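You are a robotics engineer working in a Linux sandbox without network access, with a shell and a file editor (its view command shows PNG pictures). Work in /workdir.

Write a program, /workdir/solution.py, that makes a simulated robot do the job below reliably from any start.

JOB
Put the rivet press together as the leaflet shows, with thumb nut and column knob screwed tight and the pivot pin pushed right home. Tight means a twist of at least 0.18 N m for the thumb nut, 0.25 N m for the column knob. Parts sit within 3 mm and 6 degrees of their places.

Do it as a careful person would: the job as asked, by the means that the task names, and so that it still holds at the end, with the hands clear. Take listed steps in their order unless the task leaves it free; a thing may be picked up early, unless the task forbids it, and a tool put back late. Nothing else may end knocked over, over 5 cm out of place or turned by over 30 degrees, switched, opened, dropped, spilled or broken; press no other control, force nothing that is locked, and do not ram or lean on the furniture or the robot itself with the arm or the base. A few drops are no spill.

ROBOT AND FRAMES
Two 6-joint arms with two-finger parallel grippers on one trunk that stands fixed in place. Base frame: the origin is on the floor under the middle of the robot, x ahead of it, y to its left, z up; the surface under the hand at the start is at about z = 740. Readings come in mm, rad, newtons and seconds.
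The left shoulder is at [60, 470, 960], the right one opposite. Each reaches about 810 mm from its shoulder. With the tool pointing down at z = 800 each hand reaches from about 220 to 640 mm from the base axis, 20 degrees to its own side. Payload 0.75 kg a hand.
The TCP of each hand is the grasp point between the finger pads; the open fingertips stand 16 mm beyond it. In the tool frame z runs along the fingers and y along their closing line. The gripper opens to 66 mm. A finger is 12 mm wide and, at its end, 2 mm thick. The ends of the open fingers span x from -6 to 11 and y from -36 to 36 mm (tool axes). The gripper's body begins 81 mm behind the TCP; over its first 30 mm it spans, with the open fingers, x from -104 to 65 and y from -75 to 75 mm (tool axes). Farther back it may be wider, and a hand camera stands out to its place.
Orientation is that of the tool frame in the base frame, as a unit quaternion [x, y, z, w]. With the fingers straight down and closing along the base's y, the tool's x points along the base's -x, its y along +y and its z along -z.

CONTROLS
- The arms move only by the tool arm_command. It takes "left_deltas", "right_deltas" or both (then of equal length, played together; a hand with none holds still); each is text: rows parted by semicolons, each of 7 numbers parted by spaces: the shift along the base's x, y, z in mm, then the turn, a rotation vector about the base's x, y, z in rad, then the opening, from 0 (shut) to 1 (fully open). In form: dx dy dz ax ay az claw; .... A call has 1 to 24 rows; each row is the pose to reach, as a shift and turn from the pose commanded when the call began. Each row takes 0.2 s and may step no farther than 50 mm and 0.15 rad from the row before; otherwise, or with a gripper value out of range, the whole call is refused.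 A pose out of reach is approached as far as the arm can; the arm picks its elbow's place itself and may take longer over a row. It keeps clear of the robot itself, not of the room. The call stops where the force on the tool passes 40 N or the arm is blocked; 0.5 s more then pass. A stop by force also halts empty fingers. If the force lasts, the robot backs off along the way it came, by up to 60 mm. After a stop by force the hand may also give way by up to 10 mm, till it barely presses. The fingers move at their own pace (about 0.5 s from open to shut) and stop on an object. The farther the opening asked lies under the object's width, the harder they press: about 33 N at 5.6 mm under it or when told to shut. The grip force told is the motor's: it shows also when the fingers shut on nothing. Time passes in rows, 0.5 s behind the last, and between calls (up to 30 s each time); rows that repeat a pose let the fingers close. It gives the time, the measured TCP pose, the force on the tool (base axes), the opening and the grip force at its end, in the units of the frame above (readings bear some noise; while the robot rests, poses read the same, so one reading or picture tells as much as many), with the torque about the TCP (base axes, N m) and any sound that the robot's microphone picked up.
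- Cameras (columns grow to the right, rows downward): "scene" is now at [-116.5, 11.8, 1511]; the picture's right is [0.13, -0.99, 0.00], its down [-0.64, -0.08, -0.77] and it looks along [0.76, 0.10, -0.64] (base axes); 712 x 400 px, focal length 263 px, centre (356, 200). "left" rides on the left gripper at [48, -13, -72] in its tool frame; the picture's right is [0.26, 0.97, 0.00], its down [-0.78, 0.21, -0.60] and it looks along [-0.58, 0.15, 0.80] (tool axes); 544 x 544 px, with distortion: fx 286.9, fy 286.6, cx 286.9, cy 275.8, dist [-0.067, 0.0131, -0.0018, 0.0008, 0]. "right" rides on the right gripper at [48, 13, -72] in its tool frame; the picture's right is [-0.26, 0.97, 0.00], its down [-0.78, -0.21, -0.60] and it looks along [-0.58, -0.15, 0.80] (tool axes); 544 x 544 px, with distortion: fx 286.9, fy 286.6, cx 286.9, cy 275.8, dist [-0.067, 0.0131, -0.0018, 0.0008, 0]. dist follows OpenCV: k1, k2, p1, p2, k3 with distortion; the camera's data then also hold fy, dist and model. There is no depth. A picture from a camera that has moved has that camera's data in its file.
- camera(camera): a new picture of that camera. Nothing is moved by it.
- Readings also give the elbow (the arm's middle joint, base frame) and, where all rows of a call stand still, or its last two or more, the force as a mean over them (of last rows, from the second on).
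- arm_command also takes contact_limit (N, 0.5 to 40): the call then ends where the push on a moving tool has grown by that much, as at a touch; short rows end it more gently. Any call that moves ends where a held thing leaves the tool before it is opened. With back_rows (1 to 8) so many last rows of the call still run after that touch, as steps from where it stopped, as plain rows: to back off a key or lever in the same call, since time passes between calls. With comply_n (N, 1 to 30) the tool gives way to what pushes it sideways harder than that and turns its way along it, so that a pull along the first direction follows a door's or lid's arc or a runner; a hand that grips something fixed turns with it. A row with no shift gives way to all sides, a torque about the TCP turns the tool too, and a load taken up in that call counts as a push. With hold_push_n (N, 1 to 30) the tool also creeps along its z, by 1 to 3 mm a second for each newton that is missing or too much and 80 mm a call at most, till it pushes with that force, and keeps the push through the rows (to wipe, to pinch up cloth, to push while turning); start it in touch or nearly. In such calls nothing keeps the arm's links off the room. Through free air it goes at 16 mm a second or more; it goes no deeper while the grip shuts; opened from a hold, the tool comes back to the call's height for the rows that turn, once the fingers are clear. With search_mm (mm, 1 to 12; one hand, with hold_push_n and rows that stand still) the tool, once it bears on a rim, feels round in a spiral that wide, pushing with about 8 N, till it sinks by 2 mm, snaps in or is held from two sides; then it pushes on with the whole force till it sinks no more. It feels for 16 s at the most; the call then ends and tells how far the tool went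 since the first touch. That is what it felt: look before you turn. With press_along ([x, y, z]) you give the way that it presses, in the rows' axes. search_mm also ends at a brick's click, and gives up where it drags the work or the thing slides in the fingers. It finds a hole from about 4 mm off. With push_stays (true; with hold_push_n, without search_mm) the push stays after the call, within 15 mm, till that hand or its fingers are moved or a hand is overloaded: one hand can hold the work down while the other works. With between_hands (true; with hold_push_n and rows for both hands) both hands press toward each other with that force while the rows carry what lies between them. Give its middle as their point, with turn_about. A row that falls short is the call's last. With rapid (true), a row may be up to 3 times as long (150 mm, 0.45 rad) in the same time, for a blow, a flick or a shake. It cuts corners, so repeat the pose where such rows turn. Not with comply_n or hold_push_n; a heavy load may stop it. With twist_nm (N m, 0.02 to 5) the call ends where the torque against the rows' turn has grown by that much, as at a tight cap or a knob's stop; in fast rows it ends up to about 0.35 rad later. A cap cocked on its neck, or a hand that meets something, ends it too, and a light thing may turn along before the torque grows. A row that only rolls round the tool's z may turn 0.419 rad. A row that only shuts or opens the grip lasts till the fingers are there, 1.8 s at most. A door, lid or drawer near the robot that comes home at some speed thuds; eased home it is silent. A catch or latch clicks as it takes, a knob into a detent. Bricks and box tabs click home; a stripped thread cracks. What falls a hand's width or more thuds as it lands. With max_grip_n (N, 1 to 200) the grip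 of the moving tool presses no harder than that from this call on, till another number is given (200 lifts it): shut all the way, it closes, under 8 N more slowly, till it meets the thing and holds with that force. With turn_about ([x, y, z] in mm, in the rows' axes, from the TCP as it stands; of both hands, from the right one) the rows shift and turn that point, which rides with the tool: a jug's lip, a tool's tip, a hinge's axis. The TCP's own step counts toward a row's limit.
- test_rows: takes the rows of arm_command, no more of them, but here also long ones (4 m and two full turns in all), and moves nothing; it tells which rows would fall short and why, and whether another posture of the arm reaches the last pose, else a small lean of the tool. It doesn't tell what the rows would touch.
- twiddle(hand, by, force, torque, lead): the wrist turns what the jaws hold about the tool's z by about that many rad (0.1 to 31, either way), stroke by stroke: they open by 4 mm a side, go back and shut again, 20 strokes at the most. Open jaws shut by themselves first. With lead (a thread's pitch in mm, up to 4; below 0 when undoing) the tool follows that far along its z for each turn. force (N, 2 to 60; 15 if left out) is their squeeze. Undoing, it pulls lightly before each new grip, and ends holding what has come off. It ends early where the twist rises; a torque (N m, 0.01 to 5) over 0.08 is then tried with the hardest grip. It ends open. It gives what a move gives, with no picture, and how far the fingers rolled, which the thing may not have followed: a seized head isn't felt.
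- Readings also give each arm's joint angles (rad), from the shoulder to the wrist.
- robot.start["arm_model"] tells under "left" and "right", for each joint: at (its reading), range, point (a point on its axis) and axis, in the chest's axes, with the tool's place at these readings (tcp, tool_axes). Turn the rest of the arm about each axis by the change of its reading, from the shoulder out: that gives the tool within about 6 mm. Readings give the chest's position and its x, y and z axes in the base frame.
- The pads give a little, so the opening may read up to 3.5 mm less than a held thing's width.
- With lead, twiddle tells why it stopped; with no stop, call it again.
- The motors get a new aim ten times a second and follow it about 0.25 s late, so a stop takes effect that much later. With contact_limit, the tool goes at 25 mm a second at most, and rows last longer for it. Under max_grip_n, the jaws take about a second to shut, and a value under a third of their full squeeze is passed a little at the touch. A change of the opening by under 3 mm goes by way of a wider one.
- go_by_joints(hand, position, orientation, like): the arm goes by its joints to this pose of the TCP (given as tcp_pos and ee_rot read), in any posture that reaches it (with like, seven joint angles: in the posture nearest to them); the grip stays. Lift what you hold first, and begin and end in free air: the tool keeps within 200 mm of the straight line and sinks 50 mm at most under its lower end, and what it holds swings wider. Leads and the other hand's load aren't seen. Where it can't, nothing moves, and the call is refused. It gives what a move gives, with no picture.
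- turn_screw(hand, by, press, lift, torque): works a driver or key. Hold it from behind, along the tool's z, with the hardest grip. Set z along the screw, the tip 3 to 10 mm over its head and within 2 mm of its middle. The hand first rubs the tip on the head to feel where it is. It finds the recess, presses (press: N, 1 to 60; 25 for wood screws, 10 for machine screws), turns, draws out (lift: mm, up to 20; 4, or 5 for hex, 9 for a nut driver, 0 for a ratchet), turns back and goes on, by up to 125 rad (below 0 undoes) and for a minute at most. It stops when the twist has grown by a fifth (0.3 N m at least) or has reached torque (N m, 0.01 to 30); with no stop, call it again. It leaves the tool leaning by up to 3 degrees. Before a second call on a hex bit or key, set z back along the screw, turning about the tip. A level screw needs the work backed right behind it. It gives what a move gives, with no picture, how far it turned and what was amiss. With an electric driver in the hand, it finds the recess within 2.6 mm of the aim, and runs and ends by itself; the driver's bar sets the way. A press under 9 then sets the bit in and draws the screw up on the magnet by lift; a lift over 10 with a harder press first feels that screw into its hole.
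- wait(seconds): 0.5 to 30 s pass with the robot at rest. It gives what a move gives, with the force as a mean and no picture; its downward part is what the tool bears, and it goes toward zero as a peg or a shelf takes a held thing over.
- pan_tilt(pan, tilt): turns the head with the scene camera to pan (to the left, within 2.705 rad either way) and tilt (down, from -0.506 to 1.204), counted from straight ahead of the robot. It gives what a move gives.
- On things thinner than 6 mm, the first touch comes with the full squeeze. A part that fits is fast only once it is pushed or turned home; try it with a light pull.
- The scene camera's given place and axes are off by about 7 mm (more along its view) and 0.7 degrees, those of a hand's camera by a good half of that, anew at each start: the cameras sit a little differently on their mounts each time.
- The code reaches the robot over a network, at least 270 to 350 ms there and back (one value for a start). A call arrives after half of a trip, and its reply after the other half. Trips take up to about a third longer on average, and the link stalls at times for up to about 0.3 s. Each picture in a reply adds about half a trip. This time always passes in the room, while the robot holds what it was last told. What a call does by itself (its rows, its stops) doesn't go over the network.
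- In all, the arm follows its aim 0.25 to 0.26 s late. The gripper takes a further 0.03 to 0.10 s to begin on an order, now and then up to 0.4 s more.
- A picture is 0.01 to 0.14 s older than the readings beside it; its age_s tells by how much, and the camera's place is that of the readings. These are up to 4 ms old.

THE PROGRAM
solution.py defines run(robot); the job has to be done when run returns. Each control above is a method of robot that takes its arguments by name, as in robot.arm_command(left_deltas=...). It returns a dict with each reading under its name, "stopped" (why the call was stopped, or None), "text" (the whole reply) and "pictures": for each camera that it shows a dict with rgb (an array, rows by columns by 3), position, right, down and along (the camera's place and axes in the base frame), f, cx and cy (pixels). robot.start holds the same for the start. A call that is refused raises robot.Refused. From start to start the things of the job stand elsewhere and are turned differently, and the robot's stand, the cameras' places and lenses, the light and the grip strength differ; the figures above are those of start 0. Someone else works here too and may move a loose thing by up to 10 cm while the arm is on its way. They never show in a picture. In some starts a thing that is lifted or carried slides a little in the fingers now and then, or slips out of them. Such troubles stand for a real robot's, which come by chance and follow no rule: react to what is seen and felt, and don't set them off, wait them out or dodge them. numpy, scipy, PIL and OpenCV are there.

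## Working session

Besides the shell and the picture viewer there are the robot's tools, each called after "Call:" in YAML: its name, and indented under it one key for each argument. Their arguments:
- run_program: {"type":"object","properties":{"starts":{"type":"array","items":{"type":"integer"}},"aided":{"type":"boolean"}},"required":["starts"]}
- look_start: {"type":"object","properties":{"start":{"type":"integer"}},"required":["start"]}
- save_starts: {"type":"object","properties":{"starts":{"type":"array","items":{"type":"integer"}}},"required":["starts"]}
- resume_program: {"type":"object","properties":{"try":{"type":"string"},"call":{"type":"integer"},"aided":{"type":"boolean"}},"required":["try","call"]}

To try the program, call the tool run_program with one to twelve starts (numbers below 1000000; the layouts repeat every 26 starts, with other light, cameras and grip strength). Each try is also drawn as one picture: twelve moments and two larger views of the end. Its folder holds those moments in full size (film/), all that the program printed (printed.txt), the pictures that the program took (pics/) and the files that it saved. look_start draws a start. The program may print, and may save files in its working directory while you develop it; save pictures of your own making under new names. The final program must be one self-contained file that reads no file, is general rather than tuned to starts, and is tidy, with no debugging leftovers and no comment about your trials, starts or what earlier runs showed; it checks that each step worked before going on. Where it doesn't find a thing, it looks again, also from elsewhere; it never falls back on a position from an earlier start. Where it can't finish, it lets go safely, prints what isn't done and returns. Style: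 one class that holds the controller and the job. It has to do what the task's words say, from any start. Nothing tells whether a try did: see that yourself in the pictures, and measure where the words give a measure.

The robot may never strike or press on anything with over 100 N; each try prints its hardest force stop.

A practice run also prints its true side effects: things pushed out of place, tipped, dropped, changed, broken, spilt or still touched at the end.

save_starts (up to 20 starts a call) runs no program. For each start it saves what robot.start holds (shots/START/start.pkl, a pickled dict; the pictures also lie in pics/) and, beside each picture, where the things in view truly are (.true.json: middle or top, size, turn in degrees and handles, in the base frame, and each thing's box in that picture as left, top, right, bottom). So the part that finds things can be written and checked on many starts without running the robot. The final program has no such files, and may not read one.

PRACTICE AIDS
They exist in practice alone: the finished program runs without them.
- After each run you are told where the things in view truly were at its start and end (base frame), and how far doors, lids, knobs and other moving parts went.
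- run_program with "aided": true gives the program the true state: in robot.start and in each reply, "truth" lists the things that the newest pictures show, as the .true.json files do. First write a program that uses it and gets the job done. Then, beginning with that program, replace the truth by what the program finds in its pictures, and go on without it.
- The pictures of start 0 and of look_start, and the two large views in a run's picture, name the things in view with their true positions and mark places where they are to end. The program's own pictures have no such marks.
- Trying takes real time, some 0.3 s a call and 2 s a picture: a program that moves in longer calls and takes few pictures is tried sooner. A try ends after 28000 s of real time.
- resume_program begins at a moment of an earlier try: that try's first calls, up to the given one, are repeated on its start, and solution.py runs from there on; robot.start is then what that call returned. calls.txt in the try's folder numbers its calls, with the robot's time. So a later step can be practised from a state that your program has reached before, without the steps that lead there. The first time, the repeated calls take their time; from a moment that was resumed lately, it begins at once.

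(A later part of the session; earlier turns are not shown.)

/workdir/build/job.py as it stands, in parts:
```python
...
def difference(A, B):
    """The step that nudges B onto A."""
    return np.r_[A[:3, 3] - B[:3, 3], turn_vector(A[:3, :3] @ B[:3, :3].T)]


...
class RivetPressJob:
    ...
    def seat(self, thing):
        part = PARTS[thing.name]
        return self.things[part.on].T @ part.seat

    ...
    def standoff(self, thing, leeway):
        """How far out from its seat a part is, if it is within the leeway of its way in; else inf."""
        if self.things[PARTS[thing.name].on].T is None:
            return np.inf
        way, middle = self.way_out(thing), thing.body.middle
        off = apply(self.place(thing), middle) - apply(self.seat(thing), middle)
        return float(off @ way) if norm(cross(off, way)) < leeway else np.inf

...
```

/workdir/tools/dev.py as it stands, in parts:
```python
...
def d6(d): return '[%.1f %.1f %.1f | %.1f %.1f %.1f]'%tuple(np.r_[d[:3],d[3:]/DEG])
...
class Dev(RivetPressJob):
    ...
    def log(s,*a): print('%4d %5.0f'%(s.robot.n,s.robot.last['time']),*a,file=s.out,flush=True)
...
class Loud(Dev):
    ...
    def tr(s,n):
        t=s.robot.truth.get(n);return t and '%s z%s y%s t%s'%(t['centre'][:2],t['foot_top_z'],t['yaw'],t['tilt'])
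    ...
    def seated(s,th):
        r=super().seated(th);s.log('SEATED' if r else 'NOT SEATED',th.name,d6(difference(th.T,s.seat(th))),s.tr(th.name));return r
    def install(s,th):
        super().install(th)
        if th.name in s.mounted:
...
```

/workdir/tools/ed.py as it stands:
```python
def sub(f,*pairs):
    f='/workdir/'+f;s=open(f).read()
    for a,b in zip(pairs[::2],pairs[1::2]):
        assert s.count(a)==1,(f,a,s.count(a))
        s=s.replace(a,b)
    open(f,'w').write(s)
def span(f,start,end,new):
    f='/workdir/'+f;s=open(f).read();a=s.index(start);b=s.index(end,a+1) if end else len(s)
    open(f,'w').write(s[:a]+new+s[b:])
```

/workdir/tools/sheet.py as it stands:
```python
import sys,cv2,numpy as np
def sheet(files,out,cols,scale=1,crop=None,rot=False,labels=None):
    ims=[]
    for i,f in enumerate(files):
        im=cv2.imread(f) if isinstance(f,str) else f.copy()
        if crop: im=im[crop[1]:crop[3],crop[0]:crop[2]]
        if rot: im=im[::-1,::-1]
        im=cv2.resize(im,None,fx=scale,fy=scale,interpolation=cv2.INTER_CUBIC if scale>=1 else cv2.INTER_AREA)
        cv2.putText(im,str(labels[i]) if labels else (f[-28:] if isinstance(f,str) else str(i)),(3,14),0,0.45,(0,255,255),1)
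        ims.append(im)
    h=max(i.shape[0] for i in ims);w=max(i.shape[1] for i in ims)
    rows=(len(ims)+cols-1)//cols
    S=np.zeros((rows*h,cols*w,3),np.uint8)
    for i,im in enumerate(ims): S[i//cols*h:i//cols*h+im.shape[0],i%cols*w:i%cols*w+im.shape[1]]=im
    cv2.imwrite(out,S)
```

```bash
cd /workdir
python3 - <<'E'
import sys;sys.path[:0]=['tools']
from ed import *
sub('tools/dev.py',"r=super().seated(th);s.log('SEATED' if r else 'NOT SEATED',th.name,d6(difference(th.T,s.seat(th))),s.tr(th.name));return r",
"r=super().seated(th)\n        if s.standoff(th,25)<120: s.log('SEATED' if r else 'NOT SEATED',th.name,d6(difference(th.T,s.seat(th))),s.tr(th.name))\n        return r")
E
f(){ awk -v a=$2 -v b=$3 '$1>=a && $1<=b' runs/045_start$1/out.txt | grep -vE " look " | cut -c1-150; }; f 60 144 200; echo; awk '$1>=160 && $1<=176' runs/045_start60/out.txt | grep look | cut -c1-130
```

```text
 144   319 FOUND 
 144   319 CHECKPOINT survey144 call 144
 144   319 NOT SEATED die [185.3 467.2 -27.4 | -0.6 -1.9 87.3] [458.0, 339.0] z[740.0, 768.0] y145.0 t0
 144   319 PLAN die 4.3 ['l w22 ->(275,-126) up0 tilt30']
 144   319 PICK die l w22 ->(275,-126) up0 tilt30 [458.0, 339.0] z[740.0, 768.0] y145.0 t0
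 152   339 gap 20.2 inhand [-0.2 0.8 1.5 | 1.6 -0.5 -0.0] F [-0.8 -0.6 -3.7]
 156   356 watch from [  56.3 -172.2  105.8]
 156   356 CHECKPOINT die call 156
 156   356 q [-1.2  0.8  1.1  0.   0.7 -0.1]
 158   356     (22.5 [1.1 1.3 0. ]) true (787.0, 2) h 21.0 miss [-0.1  0.7  0. ] turn [-0.4  0.1  0.1] F [-0.3  0.   0.1] gap 20.2
 162   360     (17.0 [-0.8  0.8  0. ]) true (783.0, 2) h 17.1 miss [-1.   1.1  0. ] turn [-0.   0.3  0.4] F [-0.7  2.8  0.7] gap 20.2
 163   363     pre-rub h 13.2 miss [0.2 0.4 0. ] turn [-0.1 -0.   0.3] F [-0.2  1.9  1.2] gap 20.2
 164   369     rubbed h 10.9 miss [ 0.1 -0.5 -0. ] turn [-0.2 -0.1 -0.1] F [ 0.8 -2.   0.2] gap 20.2
 166   369     (10.9 [ 0.1 -0.5 -0. ]) true (777.0, 1) h 10.7 miss [-0.3  0.2  0. ] turn [ 1.3  0.6 -0. ] F [ 0.8 -2.   0.2] gap 20.2
 166   369 enter True
 170   374     (2.2 [ 0.  0. -0.]) true (769.0, 0) h 2.2 miss [-0.2  0.1  0. ] turn [-0.   0.1  0.2] F [-0.2  3.8  5.7] gap 20.2
 170   374     pre-rub h 2.2 miss [-0.2  0.1  0. ] turn [-0.   0.1  0.2] F [-0.2  3.8  5.7] gap 20.2
 171   380     rubbed h 2.2 miss [-0.1 -0.4 -0. ] turn [-0.2  0.1  0.2] F [-0.6  1.5  6.8] gap 20.2
 174   382     (2.4 [-0.2 -0.4 -0. ]) true (769.0, 0) h 2.3 miss [-0.1 -0.3 -0. ] turn [0.3 0.1 0.1] F [-1.1  3.2  6.3] gap 20.2
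 174   382     pre-rub h 2.3 miss [-0.1 -0.3 -0. ] turn [0.3 0.1 0.1] F [-1.1  3.2  6.3] gap 20.2
 175   389     rubbed h 2.3 miss [-0.1 -0.4 -0. ] turn [0.2 0.2 0.2] F [-1.2  4.9  6. ] gap 20.2
 178   390     (2.2 [-0.1 -0.5 -0. ]) true (769.0, 0) h 2.3 miss [-0.1 -0.3 -0. ] turn [0.5 0.2 0.1] F [-2.2  1.3 11.2] gap 20.2
 178   390     pre-rub h 2.3 miss [-0.1 -0.3 -0. ] turn [0.5 0.2 0.1] F [-2.2  1.3 11.2] gap 20.2
 179   397     rubbed h 2.3 miss [-0.3 -0.2  0. ] turn [0.5 0.3 0.3] F [-1.8  4.8  7.3] gap 20.2
 182   398     (2.3 [-0.2 -0.3 -0. ]) true (769.0, 0) h 2.4 miss [-0.3 -0.2  0. ] turn [-0.   0.3  0.1] F [ 1.2 -4.   6.3] gap 20.2
 182   398     pre-rub h 2.4 miss [-0.3 -0.2  0. ] turn [-0.   0.3  0.1] F [ 1.2 -4.   6.3] gap 20.2
 183   405     rubbed h 2.5 miss [-0.3 -0.1  0. ] turn [0.1 0.4 0. ] F [-2.   4.6  3.1] gap 20.2
 183   405 feed False
 186   408     (11.2 [-0.9  1.7  0. ]) true (777.0, 3) h 11.3 miss [-0.9  1.2  0. ] turn [-0.9  0.2  0.5] F [ 2.2 -5.5 -4.5] gap 20.2
 190   412     (13.5 [-0.8  0.3  0. ]) true (779.0, 3) h 13.4 miss [-0.5 -0.2  0. ] turn [-2.1 -1.1  0.2] F [ 1.7 -3.8 -1.8] gap 20.2
 191   415     pre-rub h 13.8 miss [ 0.1 -0.5 -0. ] turn [-2.2 -1.4 -0.1] F [-1.3  3.1  0.6] gap 20.2
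 192   420     rubbed h 12.2 miss [-0.9  1.1  0. ] turn [-1.9 -1.   0.2] F [-1.   0.4 -0.9] gap 20.2
 194   420     (12.2 [-0.9  1.1  0. ]) true (778.0, 4) h 12.1 miss [-0.5  0.4  0. ] turn [-3.2 -1.2  0.2] F [-1.   0.4 -0.9] gap 20.2
 194   420 enter True
 197   424     (13.5 [ 0.5 -1.  -0. ]) true (779.0, 1) h 13.2 miss [-0.  -0.3 -0. ] turn [0.8 0.5 0.2] F [-3.4  9.5  3.1] gap 20.2
 197   424     pre-rub h 13.2 miss [-0.  -0.3 -0. ] turn [0.8 0.5 0.2] F [-3.4  9.5  3.1] gap 20.2
 198   431     rubbed h 10.6 miss [-0.8  1.4  0. ] turn [1.2 0.6 0.1] F [-1.   0.7 -2. ] gap 20.2

 161   360 look l [0.2 -0.3 -0.3 | 0.3 -0.0 0.2] foot:0.60/1.3 die:0.71/0.7 head:0.81/3.2
 162   360 look r [0.0 0.0 0.1 | -0.0 0.0 -0.0] foot:0.60/0.6 die:0.68/2.4 thumbn:0.81/0.4 spring:0.62/0.6
 165   369 look l [0.0 0.0 -0.2 | -0.0 -0.0 0.0] foot:0.57/0.9 die:0.80/0.9 head:0.81/0.9
 166   369 look r [0.0 0.0 0.1 | -0.0 0.0 0.0] foot:0.59/0.6 die:0.79/1.3 thumbn:0.81/0.3 spring:0.64/0.2
 169   374 look l [-0.1 -0.0 -0.1 | -0.1 -0.0 -0.0] foot:0.58/0.7 die:0.77/0.5 head:0.81/0.7
 170   374 look r [0.0 -0.0 0.0 | -0.0 0.0 0.0] foot:0.60/0.8 die:0.80/1.0 thumbn:0.80/0.5 spring:0.52/0.4
 173   382 look l [0.0 0.0 -0.1 | -0.0 0.0 -0.0] foot:0.56/1.0 die:0.76/0.7 head:0.82/0.5
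 174   382 look r [0.0 -0.0 -0.0 | 0.0 0.0 0.0] foot:0.60/1.2 die:0.82/0.8 thumbn:0.80/0.9 spring:0.58/0.2
```

```bash
cd /workdir && cat > tools/seg.sh <<'E'
#!/bin/bash
# seg.sh RUN START FROM TO : compact insertion log
awk -v a=$3 -v b=$4 '$1>=a && $1<=b' /workdir/runs/$1_start$2/out.txt | grep -vE " look |pre-rub|rubbed|CHECKPOINT|swung" | sed -E 's/^ *([0-9]+) +[0-9]+ +/\1 /; s/\([-0-9.]+ \[[^]]*\]\) //; s/ +/ /g; s/\[ /[/g; s/ \]/]/g' | cut -c1-${5:-120}
E
chmod +x tools/seg.sh; tools/seg.sh 045 57 130 172 | tail -8;echo; tools/seg.sh 045 52 205 250 | tail -8; echo HEAD; tools/seg.sh 045 58 356 425; echo RAM; tools/seg.sh 045 55 619 690
```

```text
152 true (779.0, 2) h 12.6 miss [0.2 0.7 -0.] turn [2.6 0.6 1.2] F [-1.1 1.1 1.7] gap 20.6
155 true (775.0, 2) h 8.9 miss [-0.9 0.2 0.] turn [2.2 1.5 1.4] F [-0.3 0.7 1.2] gap 20.6
155 enter True
158 true (773.0, 1) h 6.2 miss [-0.2 0.1 0.] turn [0.4 0.2 -0.4] F [-3.7 10.5 22.1] gap 20.6
162 true (773.0, 1) h 6.4 miss [-0.3 0.2 0.] turn [0.4 -0. -0.3] F [-3.7 11.2 27.5] gap 20.6
166 true (773.0, 1) h 6.4 miss [-0.2 0.2 0.] turn [0.4 -0. -0.1] F [-4.7 9.4 26.7] gap 20.6
170 true (773.0, 1) h 6.4 miss [-0.2 0.1 0.] turn [0.7 0. -0.1] F [-4.4 10.9 26.6] gap 20.6
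171 feed False

229 true (777.0, 3) h 11.4 miss [-0.3 0.2 -0.] turn [3. -0.9 0.5] F [1.1 0. -1.] gap 20.6
229 enter True
233 true (768.0, 0) h 2.1 miss [-0.4 -0.5 -0.] turn [-0.2 0.4 -0.] F [-3.8 6.1 9.5] gap 20.6
237 true (768.0, 0) h 2.1 miss [-0.5 -0.5 -0.] turn [-0.4 0.2 0.1] F [-0.5 3.5 10.] gap 20.6
241 true (768.0, 0) h 1.9 miss [-0.4 -0.4 -0.] turn [0.1 -0.2 -0.3] F [-7.1 6.5 11.] gap 20.6
245 true (768.0, 1) h 1.9 miss [-0.5 -0.4 -0.] turn [-0.2 0.5 -0.1] F [-2.3 2.5 6.1] gap 20.6
246 feed False
249 true (794.0, 0) h 27.9 miss [0.7 -1.4 -0.] turn [0.2 -0.1 -0.3] F [2.8 -2. -4.3] gap 20.6
HEAD
356 PUT head [2.0 1.6 -0.3 | 0.3 -0.7 -0.6] [292.0, -68.0] z[740.0, 827.0] y-150.0 t0
356 NOT SEATED head [-31.2 -185.2 -87.6 | 0.5 -0.5 -48.2] [292.0, -68.0] z[740.0, 827.0] y-150.0 t0
356 PLAN head 3.2 ['l w32 ->(328,112) up0 tilt10']
356 PICK head l w32 ->(328,112) up0 tilt10 [292.0, -68.0] z[740.0, 827.0] y-150.0 t0
365 gap 31.6 inhand [0.1 -0.1 -0.7 | -0.4 -0.1 -0.0] F [0.4 0.6 -7.]
370 watch from [68.5 -122.2 10.8]
370 q [-1. 0.3 1.7 0.2 1.1 -0.9]
372 true (861.0, 0) h 35.3 miss [-0.7 0.8 0.] turn [0.5 0.1 0.1] F [0.3 -0.4 -3.2] gap 31.6
376 true (858.0, 0) h 32.0 miss [0.4 -0.5 -0.] turn [0.4 -0. -0.1] F [-0.2 0.8 -3.1] gap 31.6
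379 true (851.0, 1) h 25.4 miss [-0.5 0.1 0.] turn [0.9 0.3 -0.2] F [0.1 0.1 -2.9] gap 31.6
379 enter True
385 true (825.0, 2) h 2.0 miss [-0.3 0.5 0.] turn [-0.3 -1.5 -0.1] F [0.2 0. 7.3] gap 31.6
389 true (825.0, 2) h 2.1 miss [-0.3 0.6 0.] turn [-0.3 -1.5 -0.] F [-3.1 3.2 0.7] gap 31.6
393 true (825.0, 2) h 2.0 miss [-0.3 0.6 0.] turn [-0.3 -1.5 -0.] F [-3.3 3.2 1.3] gap 31.6
397 true (825.0, 2) h 2.1 miss [-0.3 0.6 0.] turn [-0.1 -1.7 0.] F [-2.9 4.7 0.7] gap 31.6
398 feed False
401 true (861.0, 1) h 36.1 miss [-3. 2.7 0.] turn [0.5 -0.9 -0.3] F [0.5 0.7 -7.] gap 31.6
406 true (857.0, 1) h 30.7 miss [0.3 -0.3 -0.] turn [0.6 0.1 -0.3] F [-2.5 1.2 -2.3] gap 31.6
410 true (851.0, 1) h 25.3 miss [-0.6 0.5 0.] turn [1.1 0.5 -0.6] F [0.1 -1.7 -3.2] gap 31.6
410 enter True
416 true (827.0, 1) h 1.9 miss [-0.4 0.6 0.] turn [-0. -0.4 -0.] F [-2.4 1.3 5.5] gap 31.6
420 true (826.0, 1) h 2.0 miss [-0.6 0.2 0.] turn [-0.2 -1.2 0.3] F [-6.6 5. 0.2] gap 31.6
424 true (827.0, 1) h 1.8 miss [-0.6 0.2 0.] turn [-0.5 -0.7 0.1] F [-4.6 5.7 -0.4] gap 31.6
RAM
619 SEATED spring [-0.4 0.2 -1.1 | 2.7 -0.1 -179.9] [278.0, -126.0] z[860.0, 887.0] y-18.0 t0
619 NOT SEATED ram [45.2 -144.4 -69.1 | 1.0 0.4 -175.7] [324.0, -269.0] z[740.0, 830.0] y72.0 t0
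619 PLAN ram 2.6 ['r w24 ->(275,-130) up1 tilt1']
619 PICK ram r w24 ->(275,-130) up1 tilt1 [324.0, -269.0] z[740.0, 830.0] y72.0 t0
629 gap 24.1 inhand [-0.0 -1.6 3.0 | -0.3 -0.7 -0.0] F [0.6 -0.5 -4.5]
632 watch from [22.4 202.8 26.9]
632 q [1. 0.2 1.6 0.1 1.3 0.5]
634 true (894.0, 0) h 86.1 miss [-2.3 1.2 -0.] turn [0. 0.3 -0.] F [-1.3 -1.3 -0.4] gap 24.1
639 true (887.0, 1) h 79.9 miss [0.3 1.3 0.] turn [-0.6 0.7 0.] F [0.7 0. 0.3] gap 24.1
642 true (882.0, 2) h 74.4 miss [0.4 -0.9 -0.] turn [-1.8 1. 0.1] F [-1.4 -1.9 -0.9] gap 24.1
642 enter True
648 true (857.0, 4) h 50.8 miss [-1.6 -3.9 -0.] turn [-4. 2.2 0.4] F [2.1 2.2 15.] gap 24.1
652 true (858.0, 3) h 51.0 miss [-1.4 -3.4 -0.] turn [-2.4 0.2 -1.] F [1.5 2.7 6.2] gap 23.0
656 true (858.0, 2) h 51.3 miss [-1.3 -3.9 -0.] turn [-2.2 0.4 0.7] F [2.1 2.9 5.5] gap 22.8
660 true (859.0, 1) h 51.4 miss [-0.9 -3.7 -0.] turn [-1.7 0.3 0.5] F [1.3 1.9 5.6] gap 22.7
661 feed False
664 true (894.0, 3) h 86.0 miss [0.6 -5.6 -0.] turn [-2.2 -1.1 0.4] F [-0.1 0.7 -3.9] gap 22.1
669 true (888.0, 1) h 80.3 miss [0.4 0.4 0.] turn [-0. 0. 0.] F [-0.4 0.6 0.] gap 22.1
672 true (881.0, 1) h 73.6 miss [-1.5 -0.9 -0.] turn [-1. 1.6 0.2] F [-0.1 0.2 -0.4] gap 22.1
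672 enter True
683 true (820.0, 2) h 13.2 miss [-1.8 -0.8 -0.] turn [-0.5 0.9 0.4] F [-3. -4.5 15.9] gap 22.1
687 true (820.0, 1) h 13.5 miss [-0.9 -0.2 -0.] turn [-0.4 0.8 1.2] F [-2.2 -2.8 17.8] gap 22.0
```

```bash
cd /workdir && echo RAM61; tools/seg.sh 045 61 621 720 110 | grep -v "^[0-9]* \(q\|PICK\|NOT\|SEATED\|watch\)" | head -26; echo RAM62; tools/seg.sh 045 62 445 540 110| grep -v "^[0-9]* \(q\|PICK\|NOT\|SEATED\|watch\)" | head -24; echo; for s in 52 53 54 56 57 58 59 60; do awk '/PLAN ram/{p=1} /SEATED ram \[-?[0-9]\.[0-9] /{p=0} p' runs/045_start$s/out.txt | grep -E "PLAN|pre-rub" | sed -E "s/.*tilt([0-9]+).*/tilt\1/; s/.*pre-rub h ([-0-9.]+).*/\1/" | tr '\n' ' '; echo; done
```

```text
RAM61
621 PLAN ram 7.4 ['r w14 ->(260,152) up1 tilt50']
631 gap 13.2 inhand [0.2 -4.4 -1.1 | -5.8 -0.2 0.0] F [0. -0.1 -3.8]
638 true (892.0, 0) h 84.9 miss [-0.9 1.4 -0.] turn [0.4 0.3 0.1] F [-0.7 -1.7 0.5] gap 13.1
642 true (888.0, 0) h 80.4 miss [-0. 0.9 0.] turn [0.2 -0.2 0.4] F [0.6 -1.2 -0.5] gap 13.1
645 true (882.0, 0) h 74.5 miss [-1.4 2.9 -0.] turn [0.1 -0.2 1.] F [-0.3 -0.5 -0.4] gap 13.1
645 enter True
653 true (829.0, 0) h 21.1 miss [-0.4 -0.2 -0.] turn [-0.1 0.5 1.1] F [-0.6 -0.8 5.3] gap 13.1
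657 true (829.0, 1) h 21.1 miss [0. 0.2 0.] turn [-0.1 0.1 1.2] F [-0.4 -6.9 5.] gap 13.1
661 true (829.0, 1) h 21.1 miss [-0.3 0. -0.] turn [-0.5 0.5 0.5] F [-0.7 -8.3 5.2] gap 13.1
665 true (829.0, 2) h 21.1 miss [-0.3 -0.3 -0.] turn [-1.2 1.1 0.1] F [-1.1 -4.8 6.9] gap 13.3
666 feed False
669 true (889.0, 2) h 81.2 miss [-0.7 -0.4 -0.] turn [-1.6 1. -0.1] F [0.2 0.2 -3.6] gap 13.3
674 true (890.0, 1) h 82.9 miss [1.2 0.8 0.] turn [-0. -0.6 0.3] F [-0.8 1.4 0.3] gap 13.3
677 true (880.0, 1) h 72.4 miss [-2. -0.4 -0.] turn [-2. 0.7 0.7] F [0.3 -0.9 0.1] gap 13.3
677 enter True
683 true (850.0, 0) h 41.2 miss [0.9 2.1 0.] turn [1.2 -0.5 0.4] F [-1.6 -2.1 6.2] gap 13.3
689 true (829.0, 2) h 21.1 miss [-0.4 0.5 -0.] turn [-0.3 0.8 -0.2] F [-1.3 -8.9 5.9] gap 13.3
693 true (829.0, 3) h 20.9 miss [-0.9 -0.3 -0.] turn [-1.4 1.5 -0.1] F [-1.9 -3. 6.3] gap 13.3
697 true (829.0, 2) h 21.2 miss [-0.6 -0. -0.] turn [-0.9 0.8 0.] F [-0.9 -2.4 3.4] gap 13.3
698 feed False
701 true (898.0, 2) h 90.6 miss [-1.2 0.5 -0.] turn [-2.5 0.8 0.8] F [0.1 -0.1 -4.1] gap 13.3
702 take over right
707 true (886.0, 3) h 78.5 miss [-0.7 -0.5 -0.] turn [-2.6 0.1 0.2] F [0.5 -4. -2.3] gap 13.3
710 true (878.0, 3) h 71.0 miss [-1.9 -0.9 -0.] turn [-3.8 0.6 0.1] F [0.5 -2.7 0.1] gap 13.3
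710 enter True
716 true (859.0, 0) h 50.3 miss [-0.9 1.3 -0.] turn [-0.7 0.5 0.4] F [-0.3 -1.3 2.3] gap 13.3
RAM62
445 PLAN ram 6.5 ['r w14 ->(277,127) up0 tilt50']
455 gap 12.8 inhand [0.0 -0.0 2.9 | 0.0 0.1 0.0] F [-0.9 0.4 -3.7]
463 true (893.0, 1) h 86.2 miss [1.1 -2.7 0.] turn [-0.3 0.5 -0.] F [-0.4 -0.9 -0.4] gap 12.8
468 true (884.0, 1) h 76.8 miss [0.5 -0.8 0.] turn [-0.6 0.3 -0.2] F [0.1 -4. -1.] gap 12.8
472 true (874.0, 2) h 67.0 miss [-3.5 -2.7 -0.] turn [-2.1 1.8 -0.2] F [0.2 -4.3 -1.3] gap 12.8
474 true (874.0, 2) h 66.9 miss [-3.6 -2.8 0.] turn [-2.2 1.8 -0.2] F [0.2 -4.3 -1.3] gap 12.8
474 enter False
477 true (890.0, 3) h 82.3 miss [-6.1 -4.6 -0.] turn [-2.9 2.2 0.4] F [0.9 -0.4 -3.5] gap 12.8
482 true (890.0, 1) h 82.7 miss [-0.7 2.1 -0.] turn [0.3 -0.8 1.2] F [-0.4 -0.3 -0.2] gap 12.8
485 true (882.0, 1) h 74.5 miss [0.6 0.2 0.] turn [-0.3 -0.9 0.8] F [-0.2 -0.2 0.5] gap 12.8
485 enter True
494 true (833.0, 0) h 25.4 miss [0.2 0.9 -0.] turn [0.7 0.4 -0.3] F [-2.3 0.4 9.5] gap 12.8
498 true (834.0, 1) h 25.7 miss [0. 0.2 -0.] turn [0.3 0.2 0.2] F [-0.9 -5.4 3.3] gap 12.9
502 true (833.0, 1) h 25.9 miss [-0.4 -0.3 -0.] turn [0.4 0.4 -0.4] F [-0.9 -5.3 4.7] gap 13.3
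506 true (833.0, 1) h 25.9 miss [-0.4 -0.6 -0.] turn [0.2 0.3 0.3] F [-1.7 -6. 4.8] gap 13.3
507 feed False
510 true (891.0, 1) h 83.6 miss [-0.7 -1.1 -0.] turn [-0.3 -0. -0.2] F [0.2 -0.3 -4.] gap 13.3
514 true (886.0, 1) h 79.3 miss [0.7 0.5 0.] turn [-0.5 -0.8 0.5] F [-0.9 -2.1 0.1] gap 13.3
517 true (880.0, 1) h 72.9 miss [0.2 0.3 0.] turn [-0.9 -0.7 -0.] F [-1.1 -0.1 0.3] gap 13.3
517 enter True
525 true (834.0, 0) h 25.8 miss [-0.5 -1.2 -0.] turn [-0.3 0.8 -0.2] F [-0.6 1.4 4.7] gap 13.3
529 true (833.0, 1) h 25.8 miss [-0.2 -0.6 0.] turn [-0.1 -0.1 0.6] F [0. 1.9 7.7] gap 13.3
533 true (834.0, 1) h 26.1 miss [-0.5 -0.6 -0.] turn [0.4 -0.2 1.] F [0. -3.5 3.2] gap 13.3
537 true (834.0, 1) h 26.0 miss [-0.5 -0.5 -0.] turn [0.3 -0.2 0.7] F [-1.2 -6.9 5.9] gap 13.2

tilt50 
tilt60 63.1 57.9 41.0 
tilt0 77.3 78.2 50.6 50.8 50.9 50.8 
tilt10 76.4 2.9 
tilt50 
tilt51 
tilt10 76.3 
tilt0 77.1 
```

```bash
cd /workdir && wc -l src/*
```

```text
   284 src/a_geom.py
   201 src/b_see.py
   137 src/c_arm.py
   173 src/d_parts.py
   156 src/e_find.py
   200 src/f_state.py
   234 src/g_move.py
   149 src/h_view.py
   151 src/i_plan.py
   110 src/j_handle.py
   225 src/k_mount.py
   109 src/l_drag.py
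   116 src/m_job.py
  2245 total
[ctx6] Starts of one run_program call run in parallel. Leaflet is not in truth.
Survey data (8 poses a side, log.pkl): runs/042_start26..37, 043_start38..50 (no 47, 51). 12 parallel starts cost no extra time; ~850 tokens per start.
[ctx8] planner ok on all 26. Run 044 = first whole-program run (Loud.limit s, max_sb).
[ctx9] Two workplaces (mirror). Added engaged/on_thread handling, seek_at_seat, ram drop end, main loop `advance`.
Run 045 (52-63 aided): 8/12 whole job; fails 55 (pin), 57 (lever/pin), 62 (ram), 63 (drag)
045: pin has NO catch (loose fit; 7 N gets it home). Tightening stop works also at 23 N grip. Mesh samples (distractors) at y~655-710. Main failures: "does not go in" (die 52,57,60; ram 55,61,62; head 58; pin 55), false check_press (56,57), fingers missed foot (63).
```

```bash
cd /workdir && cat src/m_job.py
```

```text
class RivetPressJob:
    # ------------------------------------------------------------ the assembly

    def seated(self, thing):
        """Whether a part sits where it belongs, in any of its like turns."""
        places = self.seat(thing) @ PARTS[thing.name].twins
        offs = [(norm(apply(thing.T, thing.body.middle) - apply(T, thing.body.middle)),
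                 norm(difference(thing.T, T)[3:]) if len(places) < 20 else angle_between(thing.T[:3, 2], T[:3, 2]))
                for T in places]
        return any(shift < 3 + PARTS[thing.name].slack / 2 and tilt < 6 * DEG for shift, tilt in offs)

    def install(self, thing):
        """Takes a part one carry nearer its seat; if that brings it there, checks how it sits."""
        part, hand = PARTS[thing.name], self.nearer_hand(thing)
        if part.twist and self.engaged(thing):
            self.screw_on(hand, thing)
        elif self.seated(thing):
            return self.mounted.append(thing.name)
        else:
            leg = self.plan(thing)[0]
            hand = leg.hand
            self.pick(thing, leg)
            if leg.stop.reserved is not None:
                return self.put_down(hand, leg.stop.T @ leg.turn)
            if part.twist and angle_between(thing.T[:3, 2], -EZ) > 5 * DEG:
                return self.unload(hand)
            self.begun.append(thing.name)
            self.mount(hand, leg)
        self.draw_back(hand)
        self.unsettle_press(0.7)
        self.check_press([self.look(self.other(hand)), self.sighted(hand, thing)])
        if not self.seated(thing):
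            raise Setback("the " + thing.name + " does not sit right")
        self.mounted.append(thing.name)

    def unload(self, hand):
        """Puts the held part down wherever the present grip allows; a part on its thread is left there."""
        thing, part = hand.load, PARTS[hand.load.name]
        if part.twist and self.engaged(thing):
            return self.let_go(hand, self.place(thing))
        self.back_out(hand)
        obstacles = self.obstacles(hand)
        for rests in (part.rests, [-thing.T[2, :3]]):
            stages = self.stages(thing, rests, count=12)
            places = np.array([stage.T for stage in stages]).reshape(-1, 1, 4, 4) @ part.twins
            tools = self.carrying(hand, places)
            costs = strain(self.posture(hand, np.stack([tools, shifted(tools, RUN_UP * EZ)]))).max(0)
            costs += np.array([stage.cost for stage in stages])[:, None]
            for i in zip(*np.unravel_index(np.argsort(costs, axis=None)[:np.isfinite(costs).sum()], costs.shape)):
                if self.room(hand, tools[i], hand.gap + SPARE, obstacles, enough=3) > 1:
                    return self.put_down(hand, places[i])
        raise Setback("there is no place to put the " + thing.name + " down")

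    def clear_hand(self, hand):
        if hand.load and hand.gap < 2:
            self.forget(hand.load)
            hand.load = None
        if hand.load:
            self.unload(hand)
        elif hand.opening == 0:
            self.set_gap(hand, hand.gap + SPARE)
        if self.room(hand, self.tool(hand), hand.gap, self.obstacles(hand)) < 12:
            with suppress(Setback):
                self.draw_back(hand)
        self.go_home(hand)

    def clear_hands(self):
        """Frees both hands, whatever they were doing, and takes them home."""
        first, second = sorted(self.hands, key=lambda hand: hand.load is not None)
        with suppress(Setback):
            self.clear_hand(first)
        self.clear_hand(second)
        self.clear_hand(first)

    def undone(self):
        return [name for name in PARTS if name not in self.mounted]

    def advance(self):
        """Does the next thing that the job needs; a ram that has sunk too deep shows that its spring is gone."""
        if self.missing():
            return self.survey()
        first, *later = (self.things[name] for name in self.undone())
        early = [thing for thing in later if thing.name in self.begun and self.engaged(thing)]
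        if not self.begun and misplacement(*on_plan(self.things["foot"].T)) > 1.5:
            self.bring_foot()
        elif PARTS[first.name].drop and self.engaged(first) and self.standoff(first, 12) < -10:
            self.forget(self.things[self.mounted[-1]])
        elif not (early and self.set_aside(early[-1], [])):
            self.install(first)

    def report(self, setback):
        print("Setback:", setback)

    def assemble(self):
        """Works until all is mounted; after a setback it clears the hands and goes on from how things are."""
        for hand in self.hands:
            self.take_over(hand)
        upset, best, effort = False, 0, 0
        while self.undone() and effort < PATIENCE:
            try:
                if upset:
                    self.clear_hands()
                self.advance()
                upset = False
            except Setback as setback:
                self.report(setback)
                upset = True
            effort = 0 if len(self.mounted) > best else effort + 1
            best = max(best, len(self.mounted))
        with suppress(Setback):
            self.clear_hands()
        print("Not mounted: " + ", ".join(self.undone()) if self.undone() else "The press is assembled.")


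def run(robot):
    RivetPressJob(robot).assemble()
```

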